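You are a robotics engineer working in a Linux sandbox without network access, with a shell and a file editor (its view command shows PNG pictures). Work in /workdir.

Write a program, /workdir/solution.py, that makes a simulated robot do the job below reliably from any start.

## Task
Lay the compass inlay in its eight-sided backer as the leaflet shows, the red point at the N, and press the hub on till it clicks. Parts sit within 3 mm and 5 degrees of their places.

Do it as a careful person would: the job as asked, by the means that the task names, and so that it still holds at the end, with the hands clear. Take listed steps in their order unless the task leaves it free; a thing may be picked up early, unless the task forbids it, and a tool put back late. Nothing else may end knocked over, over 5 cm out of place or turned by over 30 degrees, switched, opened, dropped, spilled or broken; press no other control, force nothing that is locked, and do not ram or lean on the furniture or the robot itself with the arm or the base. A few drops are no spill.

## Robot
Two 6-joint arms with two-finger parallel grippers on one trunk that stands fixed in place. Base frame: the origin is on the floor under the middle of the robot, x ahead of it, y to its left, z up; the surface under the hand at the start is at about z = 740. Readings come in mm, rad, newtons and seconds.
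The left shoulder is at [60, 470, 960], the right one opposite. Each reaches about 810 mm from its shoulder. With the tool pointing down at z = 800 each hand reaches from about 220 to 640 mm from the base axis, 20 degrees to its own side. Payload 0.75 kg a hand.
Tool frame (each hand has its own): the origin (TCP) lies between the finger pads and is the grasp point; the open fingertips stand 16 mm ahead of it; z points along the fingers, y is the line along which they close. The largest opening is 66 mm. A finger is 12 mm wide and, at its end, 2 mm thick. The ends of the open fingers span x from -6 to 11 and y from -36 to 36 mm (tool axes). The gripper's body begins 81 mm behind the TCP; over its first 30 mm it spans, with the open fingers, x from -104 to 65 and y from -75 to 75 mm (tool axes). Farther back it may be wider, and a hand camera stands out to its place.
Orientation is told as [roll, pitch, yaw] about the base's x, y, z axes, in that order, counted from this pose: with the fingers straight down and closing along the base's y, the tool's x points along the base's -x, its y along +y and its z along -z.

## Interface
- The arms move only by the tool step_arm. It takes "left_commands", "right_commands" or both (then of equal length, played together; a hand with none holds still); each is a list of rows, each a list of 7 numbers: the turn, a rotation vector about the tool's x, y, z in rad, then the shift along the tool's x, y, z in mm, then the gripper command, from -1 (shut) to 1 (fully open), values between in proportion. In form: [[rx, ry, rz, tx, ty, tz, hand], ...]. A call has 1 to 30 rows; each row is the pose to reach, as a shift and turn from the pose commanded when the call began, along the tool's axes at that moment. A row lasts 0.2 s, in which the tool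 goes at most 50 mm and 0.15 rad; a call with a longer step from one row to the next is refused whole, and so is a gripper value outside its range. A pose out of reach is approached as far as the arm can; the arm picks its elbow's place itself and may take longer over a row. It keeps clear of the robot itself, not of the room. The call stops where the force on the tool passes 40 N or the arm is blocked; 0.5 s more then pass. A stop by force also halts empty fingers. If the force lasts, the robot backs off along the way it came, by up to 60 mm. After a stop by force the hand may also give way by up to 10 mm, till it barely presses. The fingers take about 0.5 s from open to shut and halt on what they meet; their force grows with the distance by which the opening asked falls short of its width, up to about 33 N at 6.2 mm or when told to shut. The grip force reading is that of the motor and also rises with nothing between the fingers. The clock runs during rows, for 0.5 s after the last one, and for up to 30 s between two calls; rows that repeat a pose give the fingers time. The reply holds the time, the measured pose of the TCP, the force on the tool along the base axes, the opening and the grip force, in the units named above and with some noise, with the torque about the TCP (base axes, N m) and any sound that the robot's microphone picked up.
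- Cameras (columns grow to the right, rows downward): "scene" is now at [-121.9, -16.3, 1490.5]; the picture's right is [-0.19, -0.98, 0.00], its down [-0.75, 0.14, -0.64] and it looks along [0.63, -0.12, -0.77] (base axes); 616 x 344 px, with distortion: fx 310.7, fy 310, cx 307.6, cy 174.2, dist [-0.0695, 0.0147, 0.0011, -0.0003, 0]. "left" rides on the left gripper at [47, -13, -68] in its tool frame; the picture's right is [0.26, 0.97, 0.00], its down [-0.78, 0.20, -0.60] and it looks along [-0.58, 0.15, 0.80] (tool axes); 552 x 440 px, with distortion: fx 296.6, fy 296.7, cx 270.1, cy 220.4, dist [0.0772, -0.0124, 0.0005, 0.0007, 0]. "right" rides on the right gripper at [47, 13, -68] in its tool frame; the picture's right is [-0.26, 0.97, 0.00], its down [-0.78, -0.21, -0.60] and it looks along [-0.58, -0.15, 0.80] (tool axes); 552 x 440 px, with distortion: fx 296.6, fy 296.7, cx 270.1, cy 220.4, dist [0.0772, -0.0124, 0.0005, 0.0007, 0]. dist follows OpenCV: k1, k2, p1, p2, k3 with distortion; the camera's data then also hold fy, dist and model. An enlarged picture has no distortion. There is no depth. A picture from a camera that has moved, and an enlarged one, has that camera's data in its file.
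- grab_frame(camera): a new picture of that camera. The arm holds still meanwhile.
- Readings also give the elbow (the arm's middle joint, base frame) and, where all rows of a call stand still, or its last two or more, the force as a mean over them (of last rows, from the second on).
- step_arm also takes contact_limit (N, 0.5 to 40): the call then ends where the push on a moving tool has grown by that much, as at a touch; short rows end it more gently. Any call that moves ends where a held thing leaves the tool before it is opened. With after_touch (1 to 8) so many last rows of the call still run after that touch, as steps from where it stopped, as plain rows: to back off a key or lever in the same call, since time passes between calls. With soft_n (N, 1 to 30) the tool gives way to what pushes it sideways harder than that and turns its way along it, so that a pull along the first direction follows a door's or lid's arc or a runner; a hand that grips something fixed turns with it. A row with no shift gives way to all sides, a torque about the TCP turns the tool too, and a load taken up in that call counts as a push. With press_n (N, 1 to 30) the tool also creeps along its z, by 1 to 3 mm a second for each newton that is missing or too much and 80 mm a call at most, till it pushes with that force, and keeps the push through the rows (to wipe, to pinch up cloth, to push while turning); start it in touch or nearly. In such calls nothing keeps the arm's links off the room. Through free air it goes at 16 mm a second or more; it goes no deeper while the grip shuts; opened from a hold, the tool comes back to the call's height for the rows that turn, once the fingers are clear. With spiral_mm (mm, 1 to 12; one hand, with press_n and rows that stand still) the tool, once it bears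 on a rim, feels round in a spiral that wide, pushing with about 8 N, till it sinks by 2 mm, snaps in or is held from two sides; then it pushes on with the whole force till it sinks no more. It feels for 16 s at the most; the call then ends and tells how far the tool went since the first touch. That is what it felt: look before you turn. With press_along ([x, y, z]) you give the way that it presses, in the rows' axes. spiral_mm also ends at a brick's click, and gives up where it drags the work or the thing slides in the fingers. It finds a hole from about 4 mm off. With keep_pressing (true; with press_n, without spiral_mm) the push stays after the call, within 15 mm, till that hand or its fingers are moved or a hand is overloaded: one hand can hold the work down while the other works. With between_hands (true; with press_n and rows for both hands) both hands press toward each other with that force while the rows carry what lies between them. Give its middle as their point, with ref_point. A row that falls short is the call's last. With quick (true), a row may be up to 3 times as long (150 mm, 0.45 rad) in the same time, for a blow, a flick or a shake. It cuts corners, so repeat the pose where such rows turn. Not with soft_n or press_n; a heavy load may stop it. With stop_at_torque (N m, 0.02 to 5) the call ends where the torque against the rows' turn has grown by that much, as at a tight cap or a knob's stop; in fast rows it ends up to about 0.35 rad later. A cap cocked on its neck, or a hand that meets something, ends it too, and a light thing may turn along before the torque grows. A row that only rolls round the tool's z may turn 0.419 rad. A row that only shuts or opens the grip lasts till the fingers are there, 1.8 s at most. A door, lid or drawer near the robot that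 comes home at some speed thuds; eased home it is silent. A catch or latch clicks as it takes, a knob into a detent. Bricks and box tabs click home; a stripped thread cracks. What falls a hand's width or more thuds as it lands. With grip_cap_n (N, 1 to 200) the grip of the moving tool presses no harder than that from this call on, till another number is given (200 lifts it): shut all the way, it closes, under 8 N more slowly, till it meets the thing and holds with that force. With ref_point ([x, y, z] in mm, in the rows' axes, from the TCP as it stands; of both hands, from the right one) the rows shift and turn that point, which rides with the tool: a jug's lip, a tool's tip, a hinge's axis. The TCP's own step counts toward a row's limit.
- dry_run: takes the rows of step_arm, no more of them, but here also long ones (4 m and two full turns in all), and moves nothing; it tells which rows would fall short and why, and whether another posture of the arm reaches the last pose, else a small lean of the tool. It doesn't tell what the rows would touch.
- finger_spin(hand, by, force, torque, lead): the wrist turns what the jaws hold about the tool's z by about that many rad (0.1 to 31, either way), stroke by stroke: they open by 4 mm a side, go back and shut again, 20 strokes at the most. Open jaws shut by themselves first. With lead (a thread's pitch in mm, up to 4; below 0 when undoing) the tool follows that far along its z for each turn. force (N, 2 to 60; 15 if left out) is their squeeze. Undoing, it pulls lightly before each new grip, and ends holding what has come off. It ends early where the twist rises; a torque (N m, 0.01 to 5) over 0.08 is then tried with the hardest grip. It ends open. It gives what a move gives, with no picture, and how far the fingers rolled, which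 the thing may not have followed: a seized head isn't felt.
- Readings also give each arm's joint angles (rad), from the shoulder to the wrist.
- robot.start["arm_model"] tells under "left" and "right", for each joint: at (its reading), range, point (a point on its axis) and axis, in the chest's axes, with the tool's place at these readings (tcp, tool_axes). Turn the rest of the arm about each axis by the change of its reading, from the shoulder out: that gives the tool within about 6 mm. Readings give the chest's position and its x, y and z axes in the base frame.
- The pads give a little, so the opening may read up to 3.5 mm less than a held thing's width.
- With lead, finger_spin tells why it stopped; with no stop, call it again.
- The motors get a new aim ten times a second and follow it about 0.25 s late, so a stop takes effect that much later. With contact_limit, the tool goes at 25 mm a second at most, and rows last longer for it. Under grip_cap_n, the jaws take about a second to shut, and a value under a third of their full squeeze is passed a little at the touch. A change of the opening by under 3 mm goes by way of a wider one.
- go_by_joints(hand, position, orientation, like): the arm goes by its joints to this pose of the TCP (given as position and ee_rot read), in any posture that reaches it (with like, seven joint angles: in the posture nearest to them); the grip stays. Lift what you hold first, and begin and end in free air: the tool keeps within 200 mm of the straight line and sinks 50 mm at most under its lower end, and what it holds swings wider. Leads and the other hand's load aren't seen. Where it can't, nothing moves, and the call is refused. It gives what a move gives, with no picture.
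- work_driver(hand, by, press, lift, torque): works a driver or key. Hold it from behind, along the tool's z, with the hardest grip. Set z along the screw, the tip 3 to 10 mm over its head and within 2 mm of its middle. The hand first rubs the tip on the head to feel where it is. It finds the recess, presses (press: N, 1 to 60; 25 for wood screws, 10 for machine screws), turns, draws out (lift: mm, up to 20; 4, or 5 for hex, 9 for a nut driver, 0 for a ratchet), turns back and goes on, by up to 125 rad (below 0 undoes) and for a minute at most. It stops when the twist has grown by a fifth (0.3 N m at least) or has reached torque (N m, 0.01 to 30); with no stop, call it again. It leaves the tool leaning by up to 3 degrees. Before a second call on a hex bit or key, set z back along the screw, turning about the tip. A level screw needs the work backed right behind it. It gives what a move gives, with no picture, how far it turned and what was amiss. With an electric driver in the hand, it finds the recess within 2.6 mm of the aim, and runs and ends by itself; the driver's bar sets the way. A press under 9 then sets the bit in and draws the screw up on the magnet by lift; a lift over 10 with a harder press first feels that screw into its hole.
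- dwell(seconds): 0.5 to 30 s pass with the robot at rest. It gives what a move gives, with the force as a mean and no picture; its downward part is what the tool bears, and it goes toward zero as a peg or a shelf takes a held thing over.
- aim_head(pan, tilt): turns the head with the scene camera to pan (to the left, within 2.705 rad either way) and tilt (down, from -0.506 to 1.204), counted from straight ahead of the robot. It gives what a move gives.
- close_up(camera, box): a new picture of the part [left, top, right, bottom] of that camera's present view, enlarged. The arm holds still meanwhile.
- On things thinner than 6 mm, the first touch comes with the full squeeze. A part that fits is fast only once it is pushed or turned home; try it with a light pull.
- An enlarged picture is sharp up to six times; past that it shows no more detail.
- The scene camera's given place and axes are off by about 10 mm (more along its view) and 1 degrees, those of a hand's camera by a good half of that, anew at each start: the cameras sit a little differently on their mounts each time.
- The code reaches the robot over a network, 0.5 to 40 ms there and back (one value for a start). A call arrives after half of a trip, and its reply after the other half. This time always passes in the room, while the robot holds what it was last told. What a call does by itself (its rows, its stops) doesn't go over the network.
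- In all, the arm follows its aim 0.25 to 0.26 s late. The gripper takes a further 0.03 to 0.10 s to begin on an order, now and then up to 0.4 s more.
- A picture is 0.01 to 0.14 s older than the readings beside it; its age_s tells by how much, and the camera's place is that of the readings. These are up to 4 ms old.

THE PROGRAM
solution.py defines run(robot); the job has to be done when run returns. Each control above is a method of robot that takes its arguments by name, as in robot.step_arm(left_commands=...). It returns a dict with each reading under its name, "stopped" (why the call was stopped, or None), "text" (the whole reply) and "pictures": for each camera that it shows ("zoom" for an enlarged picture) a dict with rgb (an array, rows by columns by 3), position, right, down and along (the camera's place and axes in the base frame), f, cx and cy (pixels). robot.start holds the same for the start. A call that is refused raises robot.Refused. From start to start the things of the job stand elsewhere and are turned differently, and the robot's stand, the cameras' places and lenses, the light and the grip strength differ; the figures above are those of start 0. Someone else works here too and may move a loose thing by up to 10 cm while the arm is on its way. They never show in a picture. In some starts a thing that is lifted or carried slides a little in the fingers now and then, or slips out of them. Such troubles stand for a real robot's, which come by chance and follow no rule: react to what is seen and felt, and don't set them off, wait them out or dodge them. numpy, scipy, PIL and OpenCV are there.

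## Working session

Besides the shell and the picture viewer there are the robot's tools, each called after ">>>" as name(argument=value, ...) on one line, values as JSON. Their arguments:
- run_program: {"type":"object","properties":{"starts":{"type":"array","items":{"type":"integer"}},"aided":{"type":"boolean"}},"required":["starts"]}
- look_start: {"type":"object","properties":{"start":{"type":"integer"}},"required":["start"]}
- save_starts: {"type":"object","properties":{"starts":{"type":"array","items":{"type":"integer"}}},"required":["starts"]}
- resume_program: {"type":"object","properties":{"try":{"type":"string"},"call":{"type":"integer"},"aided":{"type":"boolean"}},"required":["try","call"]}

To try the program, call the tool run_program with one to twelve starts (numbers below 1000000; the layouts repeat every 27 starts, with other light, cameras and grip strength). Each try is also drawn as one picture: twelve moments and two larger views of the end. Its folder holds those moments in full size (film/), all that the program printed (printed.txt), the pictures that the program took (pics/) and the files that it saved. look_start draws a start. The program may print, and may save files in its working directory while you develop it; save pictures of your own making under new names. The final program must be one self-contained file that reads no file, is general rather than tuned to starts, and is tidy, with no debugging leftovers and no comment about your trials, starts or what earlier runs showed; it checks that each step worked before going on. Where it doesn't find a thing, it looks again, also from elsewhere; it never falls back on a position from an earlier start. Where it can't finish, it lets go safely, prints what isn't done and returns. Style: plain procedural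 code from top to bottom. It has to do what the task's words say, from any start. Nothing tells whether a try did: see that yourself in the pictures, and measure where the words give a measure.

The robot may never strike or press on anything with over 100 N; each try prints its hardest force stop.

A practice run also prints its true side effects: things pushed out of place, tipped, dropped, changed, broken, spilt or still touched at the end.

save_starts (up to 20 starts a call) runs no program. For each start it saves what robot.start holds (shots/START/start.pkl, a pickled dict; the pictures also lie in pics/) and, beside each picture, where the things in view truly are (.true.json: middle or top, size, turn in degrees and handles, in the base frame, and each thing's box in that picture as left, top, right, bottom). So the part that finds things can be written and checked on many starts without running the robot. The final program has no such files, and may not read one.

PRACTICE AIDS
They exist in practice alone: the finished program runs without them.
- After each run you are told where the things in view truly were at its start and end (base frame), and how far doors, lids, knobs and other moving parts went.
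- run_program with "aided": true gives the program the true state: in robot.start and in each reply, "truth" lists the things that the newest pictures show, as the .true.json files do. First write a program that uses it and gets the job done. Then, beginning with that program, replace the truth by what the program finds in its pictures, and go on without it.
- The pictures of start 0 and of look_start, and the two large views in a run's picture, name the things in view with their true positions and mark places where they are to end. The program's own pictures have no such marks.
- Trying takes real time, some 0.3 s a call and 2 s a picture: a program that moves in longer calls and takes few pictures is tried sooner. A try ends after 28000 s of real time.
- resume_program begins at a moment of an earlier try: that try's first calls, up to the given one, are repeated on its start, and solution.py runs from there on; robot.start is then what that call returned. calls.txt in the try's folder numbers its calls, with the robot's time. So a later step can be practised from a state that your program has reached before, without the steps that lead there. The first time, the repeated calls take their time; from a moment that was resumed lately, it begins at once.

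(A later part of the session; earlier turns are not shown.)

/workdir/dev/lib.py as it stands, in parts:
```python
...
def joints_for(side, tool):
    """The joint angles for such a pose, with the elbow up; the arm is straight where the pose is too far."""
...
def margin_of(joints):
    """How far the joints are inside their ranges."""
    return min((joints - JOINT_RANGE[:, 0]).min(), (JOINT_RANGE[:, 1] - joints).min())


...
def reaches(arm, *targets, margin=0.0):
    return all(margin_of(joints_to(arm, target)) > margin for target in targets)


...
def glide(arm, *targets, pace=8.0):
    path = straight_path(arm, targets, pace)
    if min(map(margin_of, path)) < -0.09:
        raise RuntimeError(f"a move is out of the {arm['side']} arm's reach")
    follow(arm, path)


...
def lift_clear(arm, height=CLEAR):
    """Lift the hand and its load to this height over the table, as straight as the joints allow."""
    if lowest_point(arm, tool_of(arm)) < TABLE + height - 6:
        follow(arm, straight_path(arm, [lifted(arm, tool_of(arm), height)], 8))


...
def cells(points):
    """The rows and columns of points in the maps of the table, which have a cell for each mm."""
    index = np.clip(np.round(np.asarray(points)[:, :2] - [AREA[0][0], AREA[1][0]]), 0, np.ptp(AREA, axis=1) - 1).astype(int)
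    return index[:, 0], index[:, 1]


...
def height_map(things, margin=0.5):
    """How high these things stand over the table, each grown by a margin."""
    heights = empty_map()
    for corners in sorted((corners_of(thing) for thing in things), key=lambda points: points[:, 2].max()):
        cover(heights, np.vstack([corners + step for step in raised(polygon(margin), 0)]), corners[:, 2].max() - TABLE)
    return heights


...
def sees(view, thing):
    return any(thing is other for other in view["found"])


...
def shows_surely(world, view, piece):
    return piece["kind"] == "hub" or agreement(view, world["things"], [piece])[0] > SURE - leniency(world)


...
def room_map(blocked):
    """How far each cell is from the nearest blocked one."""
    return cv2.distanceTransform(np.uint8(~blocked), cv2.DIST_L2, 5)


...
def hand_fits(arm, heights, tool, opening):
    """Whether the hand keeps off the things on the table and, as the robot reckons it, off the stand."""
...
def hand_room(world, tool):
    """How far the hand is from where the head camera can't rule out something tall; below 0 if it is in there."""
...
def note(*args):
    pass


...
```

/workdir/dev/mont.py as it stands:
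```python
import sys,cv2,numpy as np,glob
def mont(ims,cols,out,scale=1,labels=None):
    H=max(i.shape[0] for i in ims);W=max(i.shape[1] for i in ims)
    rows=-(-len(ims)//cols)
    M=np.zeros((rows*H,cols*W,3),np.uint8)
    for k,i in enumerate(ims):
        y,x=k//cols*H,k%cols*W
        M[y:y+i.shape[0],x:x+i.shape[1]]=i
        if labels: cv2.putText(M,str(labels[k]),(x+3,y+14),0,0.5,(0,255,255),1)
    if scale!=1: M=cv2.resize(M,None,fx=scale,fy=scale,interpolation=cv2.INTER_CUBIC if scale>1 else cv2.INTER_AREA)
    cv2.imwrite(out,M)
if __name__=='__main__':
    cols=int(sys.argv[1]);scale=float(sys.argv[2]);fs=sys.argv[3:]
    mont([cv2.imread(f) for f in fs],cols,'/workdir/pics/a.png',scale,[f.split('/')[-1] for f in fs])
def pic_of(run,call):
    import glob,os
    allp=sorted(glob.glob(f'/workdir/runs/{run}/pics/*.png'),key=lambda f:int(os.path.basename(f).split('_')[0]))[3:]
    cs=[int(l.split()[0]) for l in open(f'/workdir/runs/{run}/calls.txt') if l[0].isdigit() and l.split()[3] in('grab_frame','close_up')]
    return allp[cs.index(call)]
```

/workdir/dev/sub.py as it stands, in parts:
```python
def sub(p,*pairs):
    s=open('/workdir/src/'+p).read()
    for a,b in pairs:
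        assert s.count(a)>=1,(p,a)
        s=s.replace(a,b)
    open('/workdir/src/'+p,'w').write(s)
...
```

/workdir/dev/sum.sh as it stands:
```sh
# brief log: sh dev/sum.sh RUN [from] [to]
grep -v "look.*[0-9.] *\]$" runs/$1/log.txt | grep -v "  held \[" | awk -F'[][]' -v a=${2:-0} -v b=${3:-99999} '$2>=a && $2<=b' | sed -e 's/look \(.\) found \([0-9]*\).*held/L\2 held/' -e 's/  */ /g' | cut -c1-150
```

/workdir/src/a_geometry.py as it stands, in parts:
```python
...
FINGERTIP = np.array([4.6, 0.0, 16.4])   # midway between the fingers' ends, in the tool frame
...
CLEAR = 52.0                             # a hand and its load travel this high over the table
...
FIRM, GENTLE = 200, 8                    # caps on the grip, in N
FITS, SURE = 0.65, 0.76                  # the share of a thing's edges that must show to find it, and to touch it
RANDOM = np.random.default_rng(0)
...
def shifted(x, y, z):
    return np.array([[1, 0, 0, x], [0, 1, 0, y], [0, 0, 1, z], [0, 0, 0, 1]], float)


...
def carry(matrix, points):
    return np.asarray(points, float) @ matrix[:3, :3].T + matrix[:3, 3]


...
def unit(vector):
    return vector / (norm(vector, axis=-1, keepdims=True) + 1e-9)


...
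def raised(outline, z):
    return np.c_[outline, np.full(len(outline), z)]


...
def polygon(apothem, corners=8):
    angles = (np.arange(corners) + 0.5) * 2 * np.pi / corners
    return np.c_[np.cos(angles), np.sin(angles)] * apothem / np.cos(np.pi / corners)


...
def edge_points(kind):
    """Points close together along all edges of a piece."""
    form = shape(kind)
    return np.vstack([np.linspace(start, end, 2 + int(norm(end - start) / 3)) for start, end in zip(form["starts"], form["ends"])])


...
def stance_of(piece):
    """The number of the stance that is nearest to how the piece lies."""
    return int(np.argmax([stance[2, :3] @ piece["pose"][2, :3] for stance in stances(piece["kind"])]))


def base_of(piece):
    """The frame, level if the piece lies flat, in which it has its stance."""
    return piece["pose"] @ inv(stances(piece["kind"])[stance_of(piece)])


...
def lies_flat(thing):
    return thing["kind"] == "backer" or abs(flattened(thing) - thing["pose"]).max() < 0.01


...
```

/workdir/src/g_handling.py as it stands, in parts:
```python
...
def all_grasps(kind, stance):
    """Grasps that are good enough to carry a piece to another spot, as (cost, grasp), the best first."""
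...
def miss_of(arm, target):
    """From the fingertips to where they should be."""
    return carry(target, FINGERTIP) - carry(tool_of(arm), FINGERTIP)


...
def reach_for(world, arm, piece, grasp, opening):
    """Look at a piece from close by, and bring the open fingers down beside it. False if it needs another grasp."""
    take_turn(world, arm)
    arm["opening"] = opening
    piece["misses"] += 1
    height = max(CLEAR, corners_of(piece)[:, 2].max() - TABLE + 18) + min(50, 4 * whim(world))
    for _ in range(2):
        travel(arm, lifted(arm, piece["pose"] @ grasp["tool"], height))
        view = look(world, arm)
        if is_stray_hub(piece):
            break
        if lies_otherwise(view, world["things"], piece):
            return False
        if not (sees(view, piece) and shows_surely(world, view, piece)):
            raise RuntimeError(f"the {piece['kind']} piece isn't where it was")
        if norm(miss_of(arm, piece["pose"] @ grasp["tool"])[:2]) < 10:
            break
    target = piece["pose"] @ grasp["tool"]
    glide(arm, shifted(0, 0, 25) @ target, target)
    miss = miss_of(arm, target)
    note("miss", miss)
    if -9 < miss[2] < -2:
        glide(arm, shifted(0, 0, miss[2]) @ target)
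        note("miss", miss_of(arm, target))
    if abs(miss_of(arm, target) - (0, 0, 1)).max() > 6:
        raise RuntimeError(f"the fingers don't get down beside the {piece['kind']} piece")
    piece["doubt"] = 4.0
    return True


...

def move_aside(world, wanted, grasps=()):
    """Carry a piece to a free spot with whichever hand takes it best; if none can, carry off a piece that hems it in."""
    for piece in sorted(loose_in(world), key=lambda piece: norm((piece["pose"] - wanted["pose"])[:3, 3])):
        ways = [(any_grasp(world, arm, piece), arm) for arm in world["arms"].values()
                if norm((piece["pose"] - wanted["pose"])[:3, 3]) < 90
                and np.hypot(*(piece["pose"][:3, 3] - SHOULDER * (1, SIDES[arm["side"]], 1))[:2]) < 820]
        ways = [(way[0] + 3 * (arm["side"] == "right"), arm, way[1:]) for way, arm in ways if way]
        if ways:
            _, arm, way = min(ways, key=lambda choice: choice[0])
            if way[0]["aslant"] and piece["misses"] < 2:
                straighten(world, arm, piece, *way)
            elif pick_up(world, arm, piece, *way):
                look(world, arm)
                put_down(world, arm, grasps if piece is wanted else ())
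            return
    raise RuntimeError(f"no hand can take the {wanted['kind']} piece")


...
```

>>> run_program(starts=[27010,27001,27004,27007,21,24,121,123], aided=true)

```text
start 27010: the program ran to its end; ended at 2514 s after 1156 calls; force stops 0; side effects: none; picture: runs/060_start27010/film.png
truly, at the start (base frame, mm): north point middle [624.0, 265.0, 751.0], turned -87.0 degrees; long point middle [629.0, 330.0, 751.0], turned -93.0 degrees; long point middle [624.0, 395.0, 751.0], turned -87.0 degrees; long point middle [625.0, 545.0, 751.0], turned 111.0 degrees; short point middle [469.0, 249.0, 751.0], turned 119.0 degrees; short point middle [498.0, 325.0, 751.0], turned -88.0 degrees; short point middle [493.0, 385.0, 751.0], turned -92.0 degrees; short point middle [519.0, 482.0, 751.0], turned -163.0 degrees; brown border piece middle [503.0, -239.0, 751.0], turned 127.0 degrees; orange border piece middle [632.0, -229.0, 751.0], turned -1.0 degrees; brown border piece middle [675.0, -434.0, 751.0], turned -160.0 degrees; orange border piece middle [632.0, -361.0, 751.0], turned -1.0 degrees; brown border piece middle [367.0, -257.0, 751.0], turned 164.0 degrees; orange border piece middle [492.0, -341.0, 751.0], turned -4.0 degrees; brown border piece middle [632.0, -295.0, 751.0], turned 1.0 degrees; orange border piece middle [417.0, -402.0, 751.0], turned 11.0 degrees
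truly, at the end (base frame, mm): north point middle [624.0, 55.0, 763.0], turned -89.0 degrees; long point middle [560.0, -12.0, 763.0], turned -179.0 degrees; long point middle [557.0, 122.0, 763.0], turned 1.0 degrees; long point middle [491.0, 53.0, 763.0], turned 91.0 degrees; short point middle [597.0, 95.0, 763.0], turned -44.0 degrees; short point middle [518.0, 93.0, 763.0], turned 46.0 degrees; short point middle [598.0, 16.0, 763.0], turned -134.0 degrees; short point middle [519.0, 14.0, 763.0], turned 136.0 degrees; brown border piece middle [555.0, 188.0, 763.0], turned 1.0 degrees; orange border piece middle [650.0, 151.0, 763.0], turned -44.0 degrees; brown border piece middle [559.0, -79.0, 763.0], turned -179.0 degrees; orange border piece middle [655.0, -38.0, 763.0], turned -134.0 degrees; brown border piece middle [692.0, 58.0, 763.0], turned -89.0 degrees; orange border piece middle [462.0, 148.0, 763.0], turned 46.0 degrees; brown border piece middle [424.0, 53.0, 763.0], turned 91.0 degrees; orange border piece middle [465.0, -41.0, 763.0], turned 136.0 degrees
Trouble: the fingers missed the short piece
The inlay is laid and the hub has clicked on; the backer stands 6 mm from where it stood.

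start 27001: the program ran to its end; ended at 2439 s after 1123 calls; force stops 0; side effects: none; picture: runs/060_start27001/film.png
truly, at the start (base frame, mm): north point middle [568.0, 206.0, 751.0], turned -93.0 degrees; long point middle [644.0, 281.0, 751.0], turned -95.0 degrees; long point middle [624.0, 346.0, 751.0], turned -87.0 degrees; long point middle [653.0, 457.0, 751.0], turned -161.0 degrees; short point middle [428.0, 230.0, 751.0], turned -94.0 degrees; short point middle [505.0, 346.0, 751.0], turned -121.0 degrees; short point middle [329.0, 240.0, 751.0], turned 163.0 degrees; short point middle [519.0, 438.0, 751.0], turned -112.0 degrees; brown border piece middle [470.0, -223.0, 751.0], turned 7.0 degrees; orange border piece middle [621.0, -240.0, 751.0], turned -2.0 degrees; brown border piece middle [320.0, -125.0, 751.0], turned -52.0 degrees; orange border piece middle [375.0, -411.0, 751.0], turned 174.0 degrees; brown border piece middle [472.0, -279.0, 751.0], turned 1.0 degrees; orange border piece middle [319.0, -262.0, 751.0], turned 176.0 degrees; brown border piece middle [659.0, -374.0, 751.0], turned -71.0 degrees; orange border piece middle [569.0, -445.0, 751.0], turned 77.0 degrees
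truly, at the end (base frame, mm): north point middle [629.0, 12.0, 763.0], turned -87.0 degrees; long point middle [567.0, -57.0, 763.0], turned -177.0 degrees; long point middle [559.0, 76.0, 763.0], turned 3.0 degrees; long point middle [496.0, 5.0, 763.0], turned 93.0 degrees; short point middle [521.0, 46.0, 763.0], turned 48.0 degrees; short point middle [604.0, -28.0, 763.0], turned -132.0 degrees; short point middle [600.0, 51.0, 763.0], turned -42.0 degrees; short point middle [526.0, -32.0, 763.0], turned 138.0 degrees; brown border piece middle [555.0, 143.0, 763.0], turned 3.0 degrees; orange border piece middle [463.0, 98.0, 763.0], turned 48.0 degrees; brown border piece middle [697.0, 18.0, 763.0], turned -87.0 degrees; orange border piece middle [473.0, -90.0, 763.0], turned 138.0 degrees; brown border piece middle [429.0, 2.0, 763.0], turned 93.0 degrees; orange border piece middle [651.0, 109.0, 763.0], turned -42.0 degrees; brown border piece middle [569.0, -125.0, 763.0], turned -177.0 degrees; orange border piece middle [664.0, -79.0, 763.0], turned -132.0 degrees
The inlay is laid and the hub has clicked on; the backer stands 9 mm from where it stood.

start 27004: the program ran to its end; ended at 2392 s after 1133 calls; force stops 0; side effects: none; picture: runs/060_start27004/film.png
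truly, at the start (base frame, mm): north point middle [646.0, 211.0, 751.0], turned -99.0 degrees; long point middle [645.0, 294.0, 751.0], turned -93.0 degrees; long point middle [759.0, 369.0, 751.0], turned -92.0 degrees; long point middle [580.0, 469.0, 751.0], turned 28.0 degrees; short point middle [495.0, 218.0, 751.0], turned -85.0 degrees; short point middle [517.0, 273.0, 751.0], turned -80.0 degrees; short point middle [478.0, 339.0, 751.0], turned -71.0 degrees; short point middle [373.0, 439.0, 751.0], turned -34.0 degrees; brown border piece middle [451.0, -223.0, 751.0], turned 165.0 degrees; orange border piece middle [629.0, -265.0, 751.0], turned 2.0 degrees; brown border piece middle [471.0, -297.0, 751.0], turned 3.0 degrees; orange border piece middle [579.0, -448.0, 751.0], turned 124.0 degrees; brown border piece middle [301.0, -374.0, 751.0], turned -37.0 degrees; orange border piece middle [639.0, -206.0, 751.0], turned -4.0 degrees; brown border piece middle [706.0, -340.0, 751.0], turned 5.0 degrees; orange border piece middle [301.0, -89.0, 751.0], turned -68.0 degrees
truly, at the end (base frame, mm): north point middle [628.0, 4.0, 763.0], turned -90.0 degrees; long point middle [494.0, 3.0, 763.0], turned 90.0 degrees; long point middle [562.0, -62.0, 763.0], turned -180.0 degrees; long point middle [561.0, 71.0, 763.0], turned 0.0 degrees; short point middle [522.0, 43.0, 763.0], turned 45.0 degrees; short point middle [601.0, -35.0, 763.0], turned -135.0 degrees; short point middle [522.0, -36.0, 763.0], turned 135.0 degrees; short point middle [601.0, 44.0, 763.0], turned -45.0 degrees; brown border piece middle [695.0, 6.0, 763.0], turned -90.0 degrees; orange border piece middle [466.0, 98.0, 763.0], turned 45.0 degrees; brown border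 piece middle [560.0, 138.0, 763.0], turned 1.0 degrees; orange border piece middle [657.0, -90.0, 763.0], turned -135.0 degrees; brown border piece middle [428.0, 4.0, 763.0], turned 90.0 degrees; orange border piece middle [467.0, -90.0, 763.0], turned 135.0 degrees; brown border piece middle [561.0, -130.0, 763.0], turned -180.0 degrees; orange border piece middle [654.0, 100.0, 763.0], turned -45.0 degrees
Trouble: a move is out of the left arm's reach
The inlay is laid and the hub has clicked on; the backer stands 4 mm from where it stood.

start 27007: the program ran to its end; ended at 2536 s after 1148 calls; force stops 0; side effects: none; picture: runs/060_start27007/film.png
truly, at the start (base frame, mm): north point middle [640.0, 200.0, 751.0], turned -91.0 degrees; long point middle [732.0, 257.0, 751.0], turned -85.0 degrees; long point middle [705.0, 351.0, 751.0], turned -109.0 degrees; long point middle [727.0, 459.0, 751.0], turned -136.0 degrees; short point middle [428.0, 214.0, 751.0], turned -108.0 degrees; short point middle [568.0, 263.0, 751.0], turned -113.0 degrees; short point middle [517.0, 348.0, 751.0], turned -106.0 degrees; short point middle [415.0, 420.0, 751.0], turned -86.0 degrees; brown border piece middle [321.0, -1.0, 751.0], turned 111.0 degrees; orange border piece middle [509.0, -282.0, 751.0], turned -68.0 degrees; brown border piece middle [498.0, -486.0, 751.0], turned -158.0 degrees; orange border piece middle [657.0, -455.0, 751.0], turned 58.0 degrees; brown border piece middle [323.0, -224.0, 751.0], turned -114.0 degrees; orange border piece middle [705.0, -264.0, 751.0], turned -162.0 degrees; brown border piece middle [634.0, -333.0, 751.0], turned -3.0 degrees; orange border piece middle [522.0, -404.0,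 751.0], turned -10.0 degrees
truly, at the end (base frame, mm): north point middle [631.0, 11.0, 763.0], turned -90.0 degrees; long point middle [497.0, 11.0, 763.0], turned 90.0 degrees; long point middle [564.0, 79.0, 763.0], turned 0.0 degrees; long point middle [565.0, -55.0, 763.0], turned -180.0 degrees; short point middle [604.0, 51.0, 763.0], turned -45.0 degrees; short point middle [525.0, 50.0, 763.0], turned 45.0 degrees; short point middle [604.0, -27.0, 763.0], turned -135.0 degrees; short point middle [525.0, -28.0, 763.0], turned 135.0 degrees; brown border piece middle [698.0, 13.0, 763.0], turned -90.0 degrees; orange border piece middle [658.0, 107.0, 763.0], turned -45.0 degrees; brown border piece middle [564.0, -123.0, 763.0], turned -180.0 degrees; orange border piece middle [661.0, -82.0, 763.0], turned -135.0 degrees; brown border piece middle [564.0, 145.0, 763.0], turned 0.0 degrees; orange border piece middle [470.0, 106.0, 763.0], turned 45.0 degrees; brown border piece middle [431.0, 11.0, 763.0], turned 90.0 degrees; orange border piece middle [470.0, -83.0, 763.0], turned 135.0 degrees
Trouble: the long piece isn't where it was
Trouble: the long piece isn't where it was
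Trouble: the long piece isn't where it was
Trouble: the long piece isn't where it was
Trouble: something lies on the spot
Trouble: there is no free spot for the short piece
Trouble: stopped in row 7 (left hand): the held thing left the tool
The inlay is laid and the hub has clicked on; the backer stands 12 mm from where it stood.

start 21: the program ran to its end; ended at 2368 s after 1081 calls; force stops 0; side effects: none; picture: runs/060_start21/film.png
truly, at the start (base frame, mm): north point middle [560.0, 258.0, 751.0], turned -84.0 degrees; long point middle [625.0, 321.0, 751.0], turned -89.0 degrees; long point middle [601.0, 390.0, 751.0], turned -89.0 degrees; long point middle [684.0, 506.0, 751.0], turned -87.0 degrees; short point middle [393.0, 273.0, 751.0], turned 29.0 degrees; short point middle [464.0, 413.0, 751.0], turned -15.0 degrees; short point middle [382.0, 415.0, 751.0], turned 106.0 degrees; short point middle [353.0, 491.0, 751.0], turned 109.0 degrees; brown border piece middle [452.0, -148.0, 751.0], turned 5.0 degrees; orange border piece middle [622.0, -235.0, 751.0], turned 6.0 degrees; brown border piece middle [369.0, -303.0, 751.0], turned -173.0 degrees; orange border piece middle [648.0, -386.0, 751.0], turned -24.0 degrees; brown border piece middle [433.0, -222.0, 751.0], turned -14.0 degrees; orange border piece middle [627.0, -175.0, 751.0], turned 2.0 degrees; brown border piece middle [640.0, -292.0, 751.0], turned -2.0 degrees; orange border piece middle [496.0, -378.0, 751.0], turned -3.0 degrees
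truly, at the end (base frame, mm): north point middle [627.0, 57.0, 763.0], turned -88.0 degrees; long point middle [493.0, 54.0, 763.0], turned 92.0 degrees; long point middle [558.0, 123.0, 763.0], turned 2.0 degrees; long point middle [562.0, -11.0, 763.0], turned -178.0 degrees; short point middle [522.0, 15.0, 763.0], turned 137.0 degrees; short point middle [600.0, 18.0, 763.0], turned -133.0 degrees; short point middle [520.0, 94.0, 763.0], turned 47.0 degrees; short point middle [599.0, 96.0, 763.0], turned -43.0 degrees; brown border piece middle [694.0, 61.0, 763.0], turned -88.0 degrees; orange border piece middle [463.0, 148.0, 763.0], turned 47.0 degrees; brown border piece middle [427.0, 53.0, 763.0], turned 91.0 degrees; orange border piece middle [468.0, -40.0, 763.0], turned 137.0 degrees; brown border piece middle [556.0, 190.0, 763.0], turned 2.0 degrees; orange border piece middle [651.0, 154.0, 763.0], turned -43.0 degrees; brown border piece middle [563.0, -78.0, 763.0], turned -178.0 degrees; orange border piece middle [658.0, -35.0, 763.0], turned -133.0 degrees
Trouble: no north piece is found
The inlay is laid and the hub has clicked on; the backer stands 6 mm from where it stood.

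start 24: the program ran to its end; ended at 2710 s after 1271 calls; force stops 0; side effects: none; picture: runs/060_start24/film.png
truly, at the start (base frame, mm): north point middle [607.0, 163.0, 751.0], turned -76.0 degrees; long point middle [673.0, 226.0, 751.0], turned -94.0 degrees; long point middle [668.0, 305.0, 751.0], turned -89.0 degrees; long point middle [486.0, 438.0, 751.0], turned -23.0 degrees; short point middle [350.0, 148.0, 751.0], turned -145.0 degrees; short point middle [446.0, 218.0, 751.0], turned -108.0 degrees; short point middle [500.0, 308.0, 751.0], turned 115.0 degrees; short point middle [271.0, 243.0, 751.0], turned -2.0 degrees; brown border piece middle [343.0, -225.0, 751.0], turned -71.0 degrees; orange border piece middle [683.0, -340.0, 751.0], turned 5.0 degrees; brown border piece middle [455.0, -303.0, 751.0], turned -146.0 degrees; orange border piece middle [620.0, -513.0, 751.0], turned -141.0 degrees; brown border piece middle [448.0, -424.0, 751.0], turned 159.0 degrees; orange border piece middle [658.0, -272.0, 751.0], turned -9.0 degrees; brown border piece middle [619.0, -421.0, 751.0], turned 7.0 degrees; orange border piece middle [377.0, -519.0, 751.0], turned -160.0 degrees
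truly, at the end (base frame, mm): north point middle [640.0, -33.0, 763.0], turned -90.0 degrees; long point middle [574.0, -99.0, 763.0], turned -180.0 degrees; long point middle [506.0, -33.0, 763.0], turned 90.0 degrees; long point middle [573.0, 35.0, 763.0], turned 0.0 degrees; short point middle [613.0, -71.0, 763.0], turned -135.0 degrees; short point middle [534.0, -72.0, 763.0], turned 135.0 degrees; short point middle [534.0, 7.0, 763.0], turned 45.0 degrees; short point middle [613.0, 7.0, 763.0], turned -45.0 degrees; brown border piece middle [707.0, -31.0, 763.0], turned -90.0 degrees; orange border piece middle [479.0, 62.0, 763.0], turned 45.0 degrees; brown border piece middle [573.0, 102.0, 763.0], turned 0.0 degrees; orange border piece middle [479.0, -126.0, 763.0], turned 135.0 degrees; brown border piece middle [440.0, -32.0, 763.0], turned 90.0 degrees; orange border piece middle [667.0, 63.0, 763.0], turned -45.0 degrees; brown border piece middle [573.0, -166.0, 763.0], turned -180.0 degrees; orange border piece middle [670.0, -126.0, 763.0], turned -135.0 degrees
Trouble: the short piece isn't where it was
The inlay is laid and the hub has clicked on; the backer stands 21 mm from where it stood.

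start 121: the program ran to its end; ended at 2615 s after 1210 calls; force stops 0; side effects: none; picture: runs/060_start121/film.png
truly, at the start (base frame, mm): north point middle [622.0, 96.0, 751.0], turned -90.0 degrees; long point middle [687.0, 189.0, 751.0], turned -76.0 degrees; long point middle [630.0, 291.0, 751.0], turned 91.0 degrees; long point middle [665.0, 404.0, 751.0], turned 97.0 degrees; short point middle [482.0, 108.0, 751.0], turned -78.0 degrees; short point middle [571.0, 204.0, 751.0], turned -69.0 degrees; short point middle [456.0, 189.0, 751.0], turned 30.0 degrees; short point middle [407.0, 332.0, 751.0], turned 104.0 degrees; brown border piece middle [460.0, -316.0, 751.0], turned 6.0 degrees; orange border piece middle [619.0, -369.0, 751.0], turned -2.0 degrees; brown border piece middle [320.0, -417.0, 751.0], turned -21.0 degrees; orange border piece middle [681.0, -556.0, 751.0], turned 57.0 degrees; brown border piece middle [466.0, -378.0, 751.0], turned -6.0 degrees; orange border piece middle [603.0, -299.0, 751.0], turned 10.0 degrees; brown border piece middle [511.0, -484.0, 751.0], turned 11.0 degrees; orange border piece middle [295.0, -291.0, 751.0], turned -68.0 degrees
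truly, at the end (base frame, mm): north point middle [650.0, -77.0, 763.0], turned -90.0 degrees; long point middle [584.0, -143.0, 763.0], turned 180.0 degrees; long point middle [584.0, -9.0, 763.0], turned 0.0 degrees; long point middle [516.0, -76.0, 763.0], turned 90.0 degrees; short point middle [545.0, -37.0, 763.0], turned 45.0 degrees; short point middle [622.0, -115.0, 763.0], turned -135.0 degrees; short point middle [544.0, -116.0, 763.0], turned 135.0 degrees; short point middle [623.0, -37.0, 763.0], turned -45.0 degrees; brown border piece middle [584.0, 58.0, 763.0], turned 0.0 degrees; orange border piece middle [488.0, -170.0, 763.0], turned 135.0 degrees; brown border piece middle [718.0, -76.0, 763.0], turned -90.0 degrees; orange border piece middle [679.0, -170.0, 763.0], turned -135.0 degrees; brown border piece middle [450.0, -75.0, 763.0], turned 90.0 degrees; orange border piece middle [490.0, 19.0, 763.0], turned 45.0 degrees; brown border piece middle [582.0, -210.0, 763.0], turned 180.0 degrees; orange border piece middle [678.0, 18.0, 763.0], turned -45.0 degrees
Trouble: the fingers missed the north piece
Trouble: stopped in row 11 (right hand): the held thing left the tool
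Trouble: stopped in row 1 (right hand): the held thing left the tool
Trouble: stopped in row 14 (right hand): the held thing left the tool
The inlay is laid and the hub has clicked on; the backer stands 32 mm from where it stood.

start 123: the program ran to its end; ended at 960 s after 414 calls; force stops 0; side effects: none; picture: runs/060_start123/film.png
truly, at the start (base frame, mm): north point middle [633.0, 211.0, 751.0], turned -114.0 degrees; long point middle [650.0, 286.0, 751.0], turned -97.0 degrees; long point middle [662.0, 347.0, 751.0], turned -85.0 degrees; long point middle [609.0, 509.0, 751.0], turned -97.0 degrees; short point middle [426.0, 222.0, 751.0], turned 103.0 degrees; short point middle [422.0, 278.0, 751.0], turned -85.0 degrees; short point middle [437.0, 351.0, 751.0], turned -69.0 degrees; short point middle [482.0, 442.0, 751.0], turned 65.0 degrees; brown border piece middle [301.0, -23.0, 751.0], turned -109.0 degrees; orange border piece middle [562.0, -277.0, 751.0], turned 10.0 degrees; brown border piece middle [399.0, -424.0, 751.0], turned 133.0 degrees; orange border piece middle [625.0, -415.0, 751.0], turned -13.0 degrees; brown border piece middle [441.0, -288.0, 751.0], turned -66.0 degrees; orange border piece middle [572.0, -201.0, 751.0], turned 7.0 degrees; brown border piece middle [648.0, -339.0, 751.0], turned 3.0 degrees; orange border piece middle [299.0, -169.0, 751.0], turned -105.0 degrees
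truly, at the end (base frame, mm): north point middle [456.0, 199.0, 763.0], turned -92.0 degrees; long point middle [650.0, 286.0, 751.0], turned -97.0 degrees; long point middle [391.0, 269.0, 763.0], turned -2.0 degrees; long point middle [607.0, 538.0, 751.0], turned -72.0 degrees; short point middle [565.0, 411.0, 751.0], turned -162.0 degrees; short point middle [388.0, 497.0, 751.0], turned -112.0 degrees; short point middle [375.0, 429.0, 751.0], turned -67.0 degrees; short point middle [482.0, 442.0, 751.0], turned 65.0 degrees; brown border piece middle [271.0, -40.0, 751.0], turned 91.0 degrees; orange border piece middle [562.0, -277.0, 751.0], turned 10.0 degrees; brown border piece middle [399.0, -424.0, 751.0], turned 133.0 degrees; orange border piece middle [625.0, -415.0, 751.0], turned -13.0 degrees; brown border piece middle [441.0, -288.0, 751.0], turned -66.0 degrees; orange border piece middle [572.0, -201.0, 751.0], turned 7.0 degrees; brown border piece middle [648.0, -339.0, 751.0], turned 3.0 degrees; orange border piece middle [299.0, -169.0, 751.0], turned -105.0 degrees
Trouble: the fingers don't get down beside the long piece
Trouble: the fingers don't get down beside the long piece
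Trouble: the fingers don't get down beside the long piece
Trouble: the fingers don't get down beside the long piece
Trouble: the fingers don't get down beside the long piece
Trouble: the fingers don't get down beside the long piece
Trouble: the fingers don't get down beside the long piece
Trouble: the fingers don't get down beside the long piece
Trouble: the fingers don't get down beside the long piece
Trouble: the fingers don't get down beside the long piece
Trouble: the fingers don't get down beside the long piece
Not done: long, long, short, short, short, short, brown, brown, brown, brown, orange, orange, orange, orange, hub
```

```bash
cd /workdir; grep -c DROP runs/060_*/log.txt; grep "CHANGED\|hubfit\|DROP hub" runs/060_*/log.txt; grep -h rival runs/060_*/log.txt | awk '{split($5,a,"/"); if (a[1]<0.86) print}' | head -40; sh dev/sum.sh 060_start123 | grep -v "route\| in \| over \| F \[" | awk -F'[][]' '$2>100' | head -120
```

```text
runs/060_start121/log.txt:14
runs/060_start123/log.txt:3
runs/060_start21/log.txt:14
runs/060_start24/log.txt:22
runs/060_start27001/log.txt:15
runs/060_start27004/log.txt:18
runs/060_start27007/log.txt:11
runs/060_start27010/log.txt:16
runs/060_start121/log.txt:[861]   rival brown 0 0.79/199 -> 0 1.00/198 CHANGED
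runs/060_start21/log.txt:[77] DROP hub [277  13  37   0] 0.0
runs/060_start21/log.txt:[113]   hubfit [283.9  23.3  16.5] tilt 0 views 6 miss 0.44 [0.026, None]
runs/060_start24/log.txt:[485]   rival short 0 0.47/343 -> 3 1.00/273 CHANGED
runs/060_start24/log.txt:[1170] DROP hub [288 -18  51  56] 5.0
runs/060_start24/log.txt:[1206]   hubfit [265.9 -39.8  17.2] tilt 3 views 6 miss 0.38 [0.01, None]
runs/060_start27004/log.txt:[842]   rival orange 0 0.71/161 -> 0 0.86/167 CHANGED
runs/060_start27010/log.txt:[625]   rival short 2 0.70/160 -> 0 0.90/338 CHANGED
[833]   rival brown 2 0.81/358 -> 2 0.81/358 
[861]   rival brown 0 0.79/199 -> 0 1.00/198 CHANGED
[174]   rival long 0 0.83/437 -> 0 0.83/437 
[108]   rival short 0 0.00/311 -> 0 0.00/311 
[280]   rival long 0 0.82/282 -> 0 0.82/282 
[485]   rival short 0 0.47/343 -> 3 1.00/273 CHANGED
[602]   rival brown 0 0.82/169 -> 0 0.82/169 
[842]   rival orange 0 0.71/161 -> 0 0.86/167 CHANGED
[228]   rival long 0 0.76/376 -> 0 0.76/376 
[245]   rival long 0 0.71/374 -> 0 0.71/374 
[291]   rival long 0 0.69/355 -> 0 0.69/355 
[309]   rival long 0 0.75/373 -> 0 0.75/373 
[344]   rival long 0 0.78/462 -> 0 0.78/462 
[408]   rival short 3 0.85/406 -> 3 0.85/406 
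[694]   rival brown 0 0.85/171 -> 0 0.85/171 
[751]   rival brown 0 0.83/199 -> 0 0.83/199 
[791]   rival brown 0 0.85/178 -> 0 0.85/178 
[533]   rival short 2 0.82/117 -> 2 0.82/117 
[625]   rival short 2 0.70/160 -> 0 0.90/338 CHANGED
[103] survey 18 backer [570 -10 0 -1] missing [] strays [] 275s
[103] pick l short [442 297 0 0] lean [0. 0.] at [-3. 0. 9.6] open 45.0
[106] rival short 0 1.00/302 -> 0 1.00/302 
[107] miss [ 1.4 -0.5 -0. ]
[109] w 23.1 of 23.3
[110] put [406.8 488.9] -22.5 0.0 0.0
[112] miss [ 0.6 -0.1 -0.5]
[114] pick l short [ 439 214 0 -168] lean [ 0. -0.] at [-3. 0. 9.6] open 45.0
[116] rival short 0 1.00/308 -> 0 1.00/308 
[117] miss [ 0.3 -0.1 0.8]
[119] w 22.4 of 23.3
[120] put [587.1 417.2] -67.5 0.0 0.0
[121] DROP short [585 418 45 -67] 0.0
[123] !! TROUBLE RuntimeError('D')
[137] survey 18 backer [570 -10 0 -1] missing [] strays [] 349s
[137] slide [402. 200.]
[144] drawn 7.7 [ 165.7 -208. -2. ] [-168.4 210.1 0. ]
[147] slid [404 198 0 -1]
[158] survey 18 backer [401 195 0 -3] missing [] strays [] 386s
[158] pick l north [563 346 0 -45] lean [0. 0.] at [-8. 0. 11.6] open 46.0
[161] rival north 0 1.00/328 -> 0 1.00/328 
[162] miss [ 0.8 0.6 -0.5]
[164] w 28.9 of 29.1
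[172] check -0.29 -0.9 [0.5 0. ] [ 1. 379.]
[172] == checkpoint 1 425s
[172] pick l long [627 497 0 -8] lean [ 0. 12.] at [-8. 0. 8.2] open 51.0
[174] rival long 0 0.83/437 -> 0 0.83/437 
[175] miss [ 0.1 0.1 -0.6]
[177] DROP long [627 497 51 -8] 1.0
[179] !! TROUBLE RuntimeError('D')
[192] survey 18 backer [401 195 0 -3] missing [] strays [] 478s
[192] pick l long [626 526 0 17] lean [ 7. -17.9] at [-8. 0. 11.1] open 46.0
[195] rival long 0 1.00/301 -> 0 1.00/301 
[196] miss [ -1.8 1. -11.7]
[196] !! TROUBLE RuntimeError("the fingers don't get down beside the long piece")
[210] survey 18 backer [401 195 0 -3] missing [] strays [] 527s
[210] pick l long [677 335 0 4] lean [-7. -0.] at [-8. 0. 9.] open 51.0
[213] rival long 0 0.99/353 -> 0 0.99/353 
[214] miss [ 1.2 -0.5 2.1]
[216] w 29.6 of 29.1
[217] put [552.3 327.7] 135.0 0.0 0.0
[220] miss [-0.5 0.5 -0.1]
[222] pick l long [553 327 0 135] lean [0. 0.] at [-8. 0. 11.6] open 51.0
[224] rival long 0 0.93/361 -> 0 0.93/361 
[225] miss [ 0.5 -0.2 0.2]
[227] w 28.3 of 29.1
[235] check 0.05 -0.34 [0.1 0. ] [ 1. 381.]
[235] == checkpoint 2 603s
[235] pick l long [626 526 0 17] lean [ 7. -17.9] at [-8. 0. 11.1] open 46.0
[238] rival long 0 1.00/294 -> 0 1.00/294 
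[239] miss [ -1.5 1.4 -11.8]
[239] !! TROUBLE RuntimeError("the fingers don't get down beside the long piece")
[253] survey 18 backer [401 195 0 -3] missing [] strays [] 656s
[253] pick l long [626 526 0 17] lean [ 7. -17.9] at [-8. 0. 11.1] open 46.0
[256] rival long 0 1.00/309 -> 0 1.00/309 
[257] miss [ -4. 3. -11.5]
[257] !! TROUBLE RuntimeError("the fingers don't get down beside the long piece")
[271] survey 18 backer [401 195 0 -3] missing [] strays [] 711s
[275] seek []
[275] pick l long [627 527 0 17] lean [ 14. -11.6] at [-8. 0. 9.3] open 51.0
[279] rival long 0 1.00/328 -> 0 1.00/328 
[280] miss [ -3.7 -0.3 -16.3]
[280] !! TROUBLE RuntimeError("the fingers don't get down beside the long piece")
[294] survey 18 backer [401 195 0 -3] missing [] strays [] 800s
[294] pick l long [626 526 0 17] lean [-0. 18.] at [-8. 0. 10.5] open 46.0
[297] rival long 0 0.97/291 -> 0 0.97/291 
[298] miss [ -1.7 0.2 -13. ]
[298] !! TROUBLE RuntimeError("the fingers don't get down beside the long piece")
[312] survey 18 backer [401 195 0 -3] missing [] strays [] 842s
[312] pick l long [626 526 0 17] lean [ 0. -18.] at [-19. 0. 11.1] open 50.0
[316] rival long 0 1.00/215 -> 0 1.00/215 
[317] miss [ -1.2 0.2 -11. ]
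[317] !! TROUBLE RuntimeError("the fingers don't get down beside the long piece")
[331] survey 18 backer [401 195 0 -3] missing [] strays [] 886s
[333] seek []
[333] pick l long [627 526 0 17] lean [ 0. -18.] at [-8. 0. 10.5] open 46.0
[336] rival long 0 1.00/235 -> 0 1.00/235 
[337] miss [ -2.4 -0. -12.2]
[337] !! TROUBLE RuntimeError("the fingers don't get down beside the long piece")
[351] survey 18 backer [401 195 0 -3] missing [] strays [] 935s
[351] pick l long [626 526 0 17] lean [-21. 11.2] at [-8. 0. 9.7] open 51.0
[354] rival long 0 0.96/218 -> 0 0.96/218 
[355] miss [ -4.7 -0.9 -17.5]
[355] !! TROUBLE RuntimeError("the fingers don't get down beside the long piece")
[368] survey 18 backer [401 195 0 -3] missing [] strays [] 973s
[368] pick l long [626 526 0 17] lean [ 7. -17.9] at [-8. 0. 11.1] open 46.0
[371] rival long 0 0.99/251 -> 0 0.99/251 
[372] miss [ -2. 2. -11.4]
[372] !! TROUBLE RuntimeError("the fingers don't get down beside the long piece")
[386] survey 18 backer [401 195 0 -3] missing [] strays [] 1019s
[388] seek []
[388] pick l long [627 526 0 17] lean [-7. 17.9] at [-8. 0. 11.] open 46.0
[391] rival long 0 0.93/238 -> 0 0.93/238 
[392] miss [ -1.8 0.8 -13.3]
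[392] !! TROUBLE RuntimeError("the fingers don't get down beside the long piece")
[405] survey 18 backer [401 195 0 -3] missing [] strays [] 1076s
[405] pick l long [626 526 0 17] lean [ 14. -11.6] at [-8. 0. 9.3] open 51.0
[408] rival long 0 0.99/302 -> 0 0.99/302 
[409] miss [ -4.4 0.1 -16.2]
[409] !! TROUBLE RuntimeError("the fingers don't get down beside the long piece")
[414] END 1118s
```

```bash
cd /workdir; r=runs/060_start123/dbg; q=runs/060_start27007/dbg; python dev/mont.py 3 1 $r/0192_s.jpg $r/0195.jpg $r/0297.jpg $q/0228.jpg $q/0245.jpg $q/0291.jpg; sh dev/sum.sh 060_start27007 200 470 | grep -v "route\| in \| over \| F \[\|miss \["
```

```text
[201] survey 18 backer [406 208 0 -2] missing [] strays [] 524s
[201] pick l long [548 359 0 50] lean [-0. -0.] at [-19. 0. 9.6] open 55.0
[204] rival long 0 0.92/372 -> 0 0.92/372 
[207] w 31.9 of 33.0
[208] put [565.4 409.1] 22.5 0.0 0.0
[212] pick l long [565 409 0 23] lean [-0. 0.] at [-8. 0. 11.6] open 51.0
[214] rival long 0 0.94/380 -> 0 0.94/380 
[217] w 28.6 of 29.1
[225] check 0.24 -0.1 [0.2 0. ] [ 1. 377.]
[225] == checkpoint 2 596s
[225] pick l long [748 460 0 -46] lean [-14. 17.4] at [ 3. 0. 10.7] open 41.0
[228] rival long 0 0.76/376 -> 0 0.76/376 
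[228] !! TROUBLE RuntimeError("the long piece isn't where it was")
[242] survey 18 backer [406 208 0 -2] missing [] strays [] 641s
[242] pick l long [747 460 0 -46] lean [-14. 17.4] at [ 3. 0. 10.7] open 41.0
[245] rival long 0 0.71/374 -> 0 0.71/374 
[245] !! TROUBLE RuntimeError("the long piece isn't where it was")
[259] survey 18 backer [406 208 0 -2] missing [] strays [] 694s
[259] pick l long [752 259 0 5] lean [35. 0.] at [-19. 0. 6.6] open 55.0
[263] rival long 0 1.00/279 -> 0 1.00/279 
[267] w 31.6 of 33.0
[268] put [621.4 437.1] 22.5 0.0 0.0
[273] pick l long [623 436 0 23] lean [-0. 0.] at [-8. 0. 11.6] open 51.0
[276] rival long 0 0.91/332 -> 0 0.91/332 
[279] w 28.9 of 29.1
[288] check -0.4 -1.08 [ 0.1 -0. ] [ 1. 387.]
[288] == checkpoint 3 783s
[288] pick l long [747 460 0 -46] lean [-14. 17.4] at [ 3. 0. 10.7] open 41.0
[291] rival long 0 0.69/355 -> 0 0.69/355 
[291] !! TROUBLE RuntimeError("the long piece isn't where it was")
[305] survey 18 backer [406 208 0 -2] missing [] strays [] 821s
[307] seek []
[307] pick l long [747 460 0 -45] lean [-14. 17.4] at [ 3. 0. 10.7] open 41.0
[309] rival long 0 0.75/373 -> 0 0.75/373 
[309] !! TROUBLE RuntimeError("the long piece isn't where it was")
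[322] survey 18 backer [406 208 0 -2] missing [] strays [] 862s
[322] straighten l long [747 460 0 -46] lean [-21. 11.2] at [-8. 0. 10.8] open 63.0
[325] rival long 0 0.87/470 -> 0 0.87/470 
[341] survey 18 backer [406 208 0 -2] missing [] strays [] 910s
[341] pick l long [752 457 0 -35] lean [-21. 0.] at [-8. 0. 7.8] open 63.0
[344] rival long 0 0.78/462 -> 0 0.78/462 
[347] w 32.4 of 29.1
[348] put [586. 456.] 90.0 0.0 0.0
[354] pick l long [585 457 0 90] lean [-0. 0.] at [-8. 0. 11.6] open 51.0
[358] rival long 0 0.98/382 -> 0 0.98/382 
[361] w 29.3 of 29.1
[370] check -0.17 -0.55 [ 0.9 -0. ] [ 1. 370.]
[370] == checkpoint 4 994s
[370] pick l short [405 489 0 -23] lean [0. 0.] at [-2. 0. 14.1] open 44.0
[372] rival short 0 1.00/314 -> 0 1.00/314 
[375] w 22.1 of 22.0
[383] check 0.06 -1.1 [0.4 0. ] [ 0.9 321. ]
[383] == checkpoint 5 1030s
[383] pick l short [505 461 0 -22] lean [-0. -0.] at [-2. 0. 14.1] open 44.0
[386] rival short 0 1.00/344 -> 0 1.00/344 
[389] w 22.7 of 22.0
[390] DROP short [406 278 54 177] 0.0
[392] !! TROUBLE RuntimeError('D')
[405] survey 18 backer [406 208 0 -2] missing [] strays [('short', 3, array([ 441, 270, 28, -157]), 7)] 1076s
[405] pick l short [439 271 50 117] lean [-4.5 4.9] at [-3. -0. 12.] open 45.0
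[408] rival short 3 0.85/406 -> 3 0.85/406 
[411] w 21.6 of 23.3
[412] put [534.8 461.5] 157.5 0.9 0.0
[429] survey 18 backer [406 208 0 -2] missing [] strays [('short', 1, array([531, 464, 0, 153]), 0)] 1136s
[429] pick l short [524 455 9 140] lean [ 7. -6.] at [-3. -0. 10.8] open 44.0
[432] rival short 1 1.00/219 -> 1 1.00/219 
[435] DROP short [523 456 54 140] 1.0
[437] !! TROUBLE RuntimeError('D')
[452] survey 18 backer [406 208 0 -2] missing [] strays [('short', 1, array([537, 469, 0, 165]), 0)] 1191s
[452] pick l short [531 460 9 151] lean [-0. 6.] at [-3.1 0.5 10.8] open 44.0
[455] rival short 1 0.99/137 -> 1 0.99/137 
[458] w 21.4 of 21.6
[459] put [569.1 475.9] 166.66 0.9 0.0
[461] !! TROUBLE RuntimeError('something lies on the spot')
[465] put [531.1 459.8] 151.43 0.0 1.0
[469] !! TROUBLE RuntimeError('there is no free spot for the short piece')
```

View /workdir/pics/a.png

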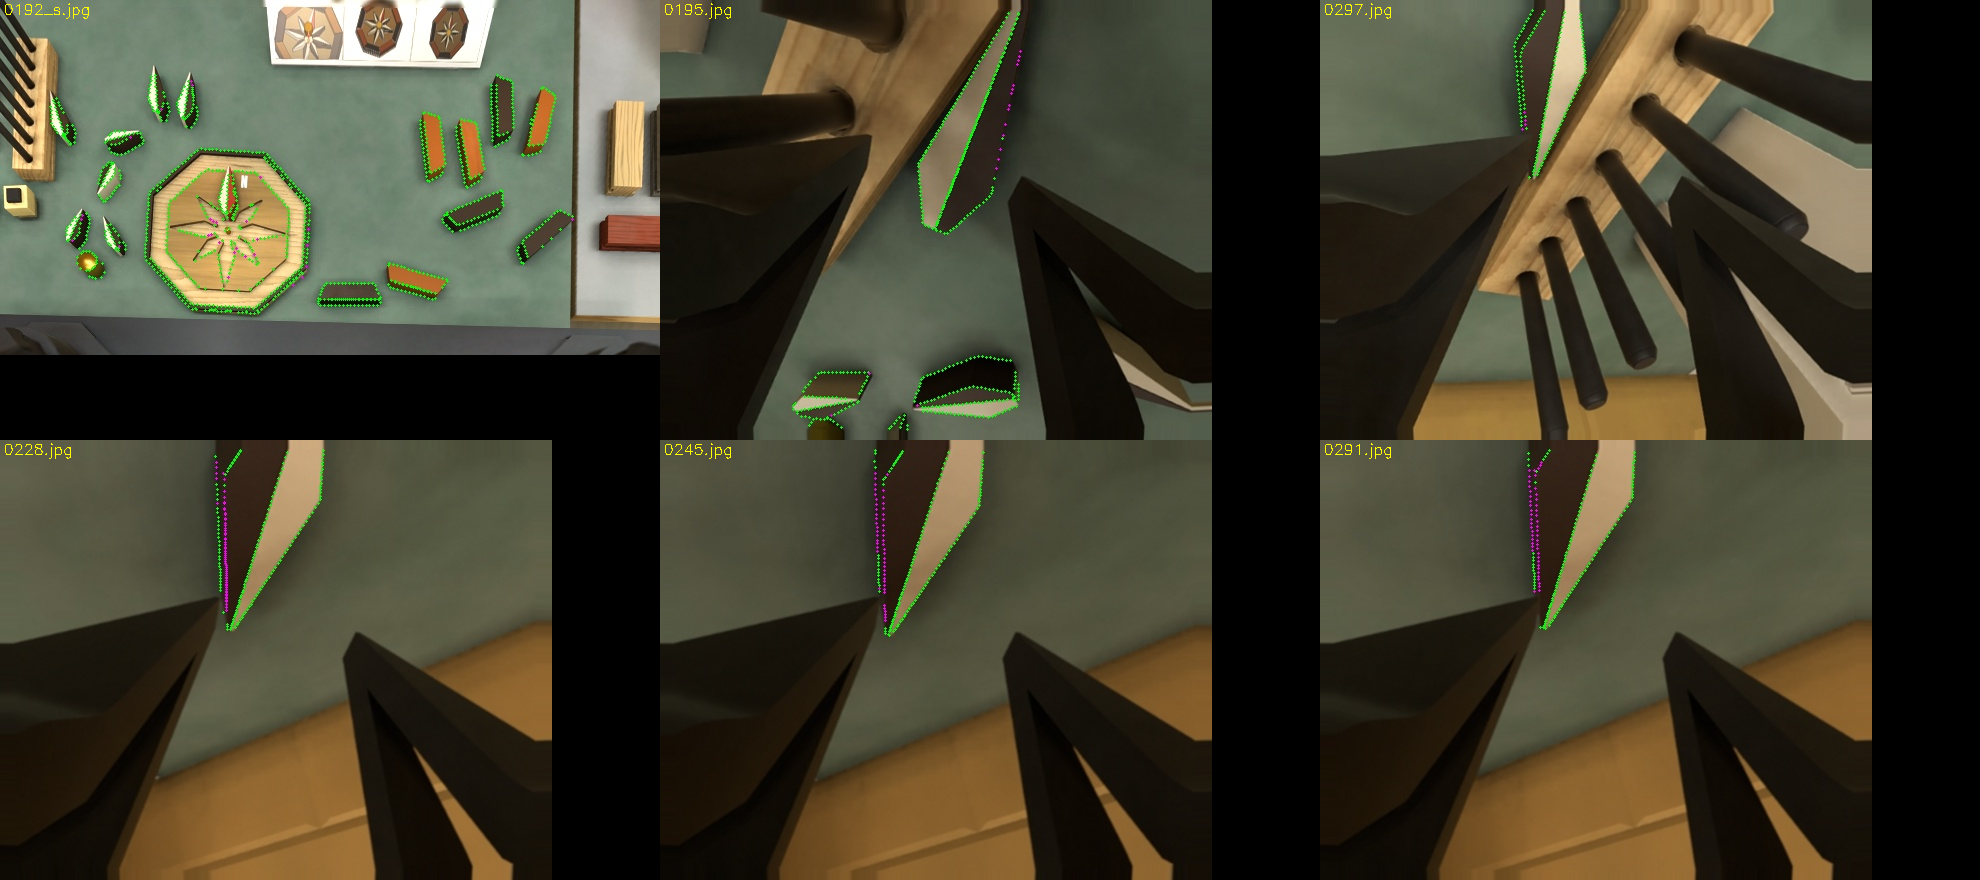

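```bash
cd /workdir; python - <<'E'
import sys;sys.path.insert(0,'dev')
from sub import sub
sub('g_handling.py',
('if not (sees(view, piece) and shows_surely(world, view, piece)):','if not sees(view, piece) or piece["hidden"] and not shows_surely(world, view, piece):'),
('''def move_aside(world, wanted, grasps=()):
    """Carry a piece to a free spot with whichever hand takes it best; if none can, carry off a piece that hems it in."""
''','''def drag_clear(world, piece):
    """Draw a piece away from what it lies against, with the fingertips pressed on its top. False if that's of no use."""
    points, heights = carry(piece["pose"], edge_points(piece["kind"])), height_map([other for other in world["things"] if other is not piece])
    room = np.minimum(room_map((heights > 0) | ~world["bare"]), 30)
    if not lies_flat(piece) or piece["kind"] == "hub" or room[cells(points)].min() > 20:
        return False
    way = max(raised(polygon(32, 16), 0), key=lambda way: np.sqrt(room[cells(points + way)]).mean())
    spot = np.r_[base_of(piece)[:2, 3], points[:, 2].max() + 3] - 5 * unit(way)
    for (_, grasp), arm in itertools.product(all_grasps(piece["kind"], stance_of(piece)), world["arms"].values()):
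        tool = shifted(*spot - carry(piece["pose"] @ grasp["tool"], FINGERTIP)) @ piece["pose"] @ grasp["tool"]
        if (margin_of(joints_for(arm["side"], tool)) > -0.3 and hand_room(world, tool) > 5 and hand_fits(arm, heights, tool, 3)
                and reaches(arm, tool, shifted(*way) @ tool, shifted(0, 0, CLEAR) @ tool)):
            break
    else:
        return False
    touch = {"tool": inv(piece["pose"]) @ tool}
    if reach_for(world, arm, piece, touch, 3):
        glide(arm, *[shifted(*way * share - (0, 0, 9)) @ piece["pose"] @ touch["tool"] for share in (0, 1)], pace=3)
        note("drag", way, miss_of(arm, piece["pose"] @ touch["tool"]))
        note("force")
        lift_clear(arm)
        world["stale"] = True
    return True


def move_aside(world, wanted, grasps=()):
    """Carry a piece to a free spot with whichever hand takes it best; if none can, carry off a piece that hems it in."""
    if wanted["misses"] == 2 and drag_clear(world, wanted):
        return
'''),
('''    raise RuntimeError(f"no hand can take''','''    wanted["misses"] += 1
    raise RuntimeError(f"no hand can take'''))
sub('a_geometry.py',("the share of a thing's edges that must show to find it, and to touch it","the share of a thing's edges that must show; more where the head can't see it"))
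E
cat dev/main_res.py
```

```text
# resume with a world from a checkpoint: RES=(checkpoint path, prepare(world))
def run(robot):
    robot=Proxy(robot);world=restore(robot,RES[0]);_n[0]=0
    for a in world['arms'].values():
        take_readings(a,robot.start);a['aim']=a['joints'];a['offset']=np.eye(4)
    RES[1](world)
    import inspect
    src=open('/workdir/dev/lib.py').read();src=src[src.index('    fewest, steps, safe = len(PLACES), 0, True'):]
    exec('def loop(robot,world):\n'+src,globals())
    try: loop(robot,world)
    except Exception: say(traceback.format_exc());print(traceback.format_exc()[-600:])
    say('END %.0fs'%(time.time()-_t0))
```

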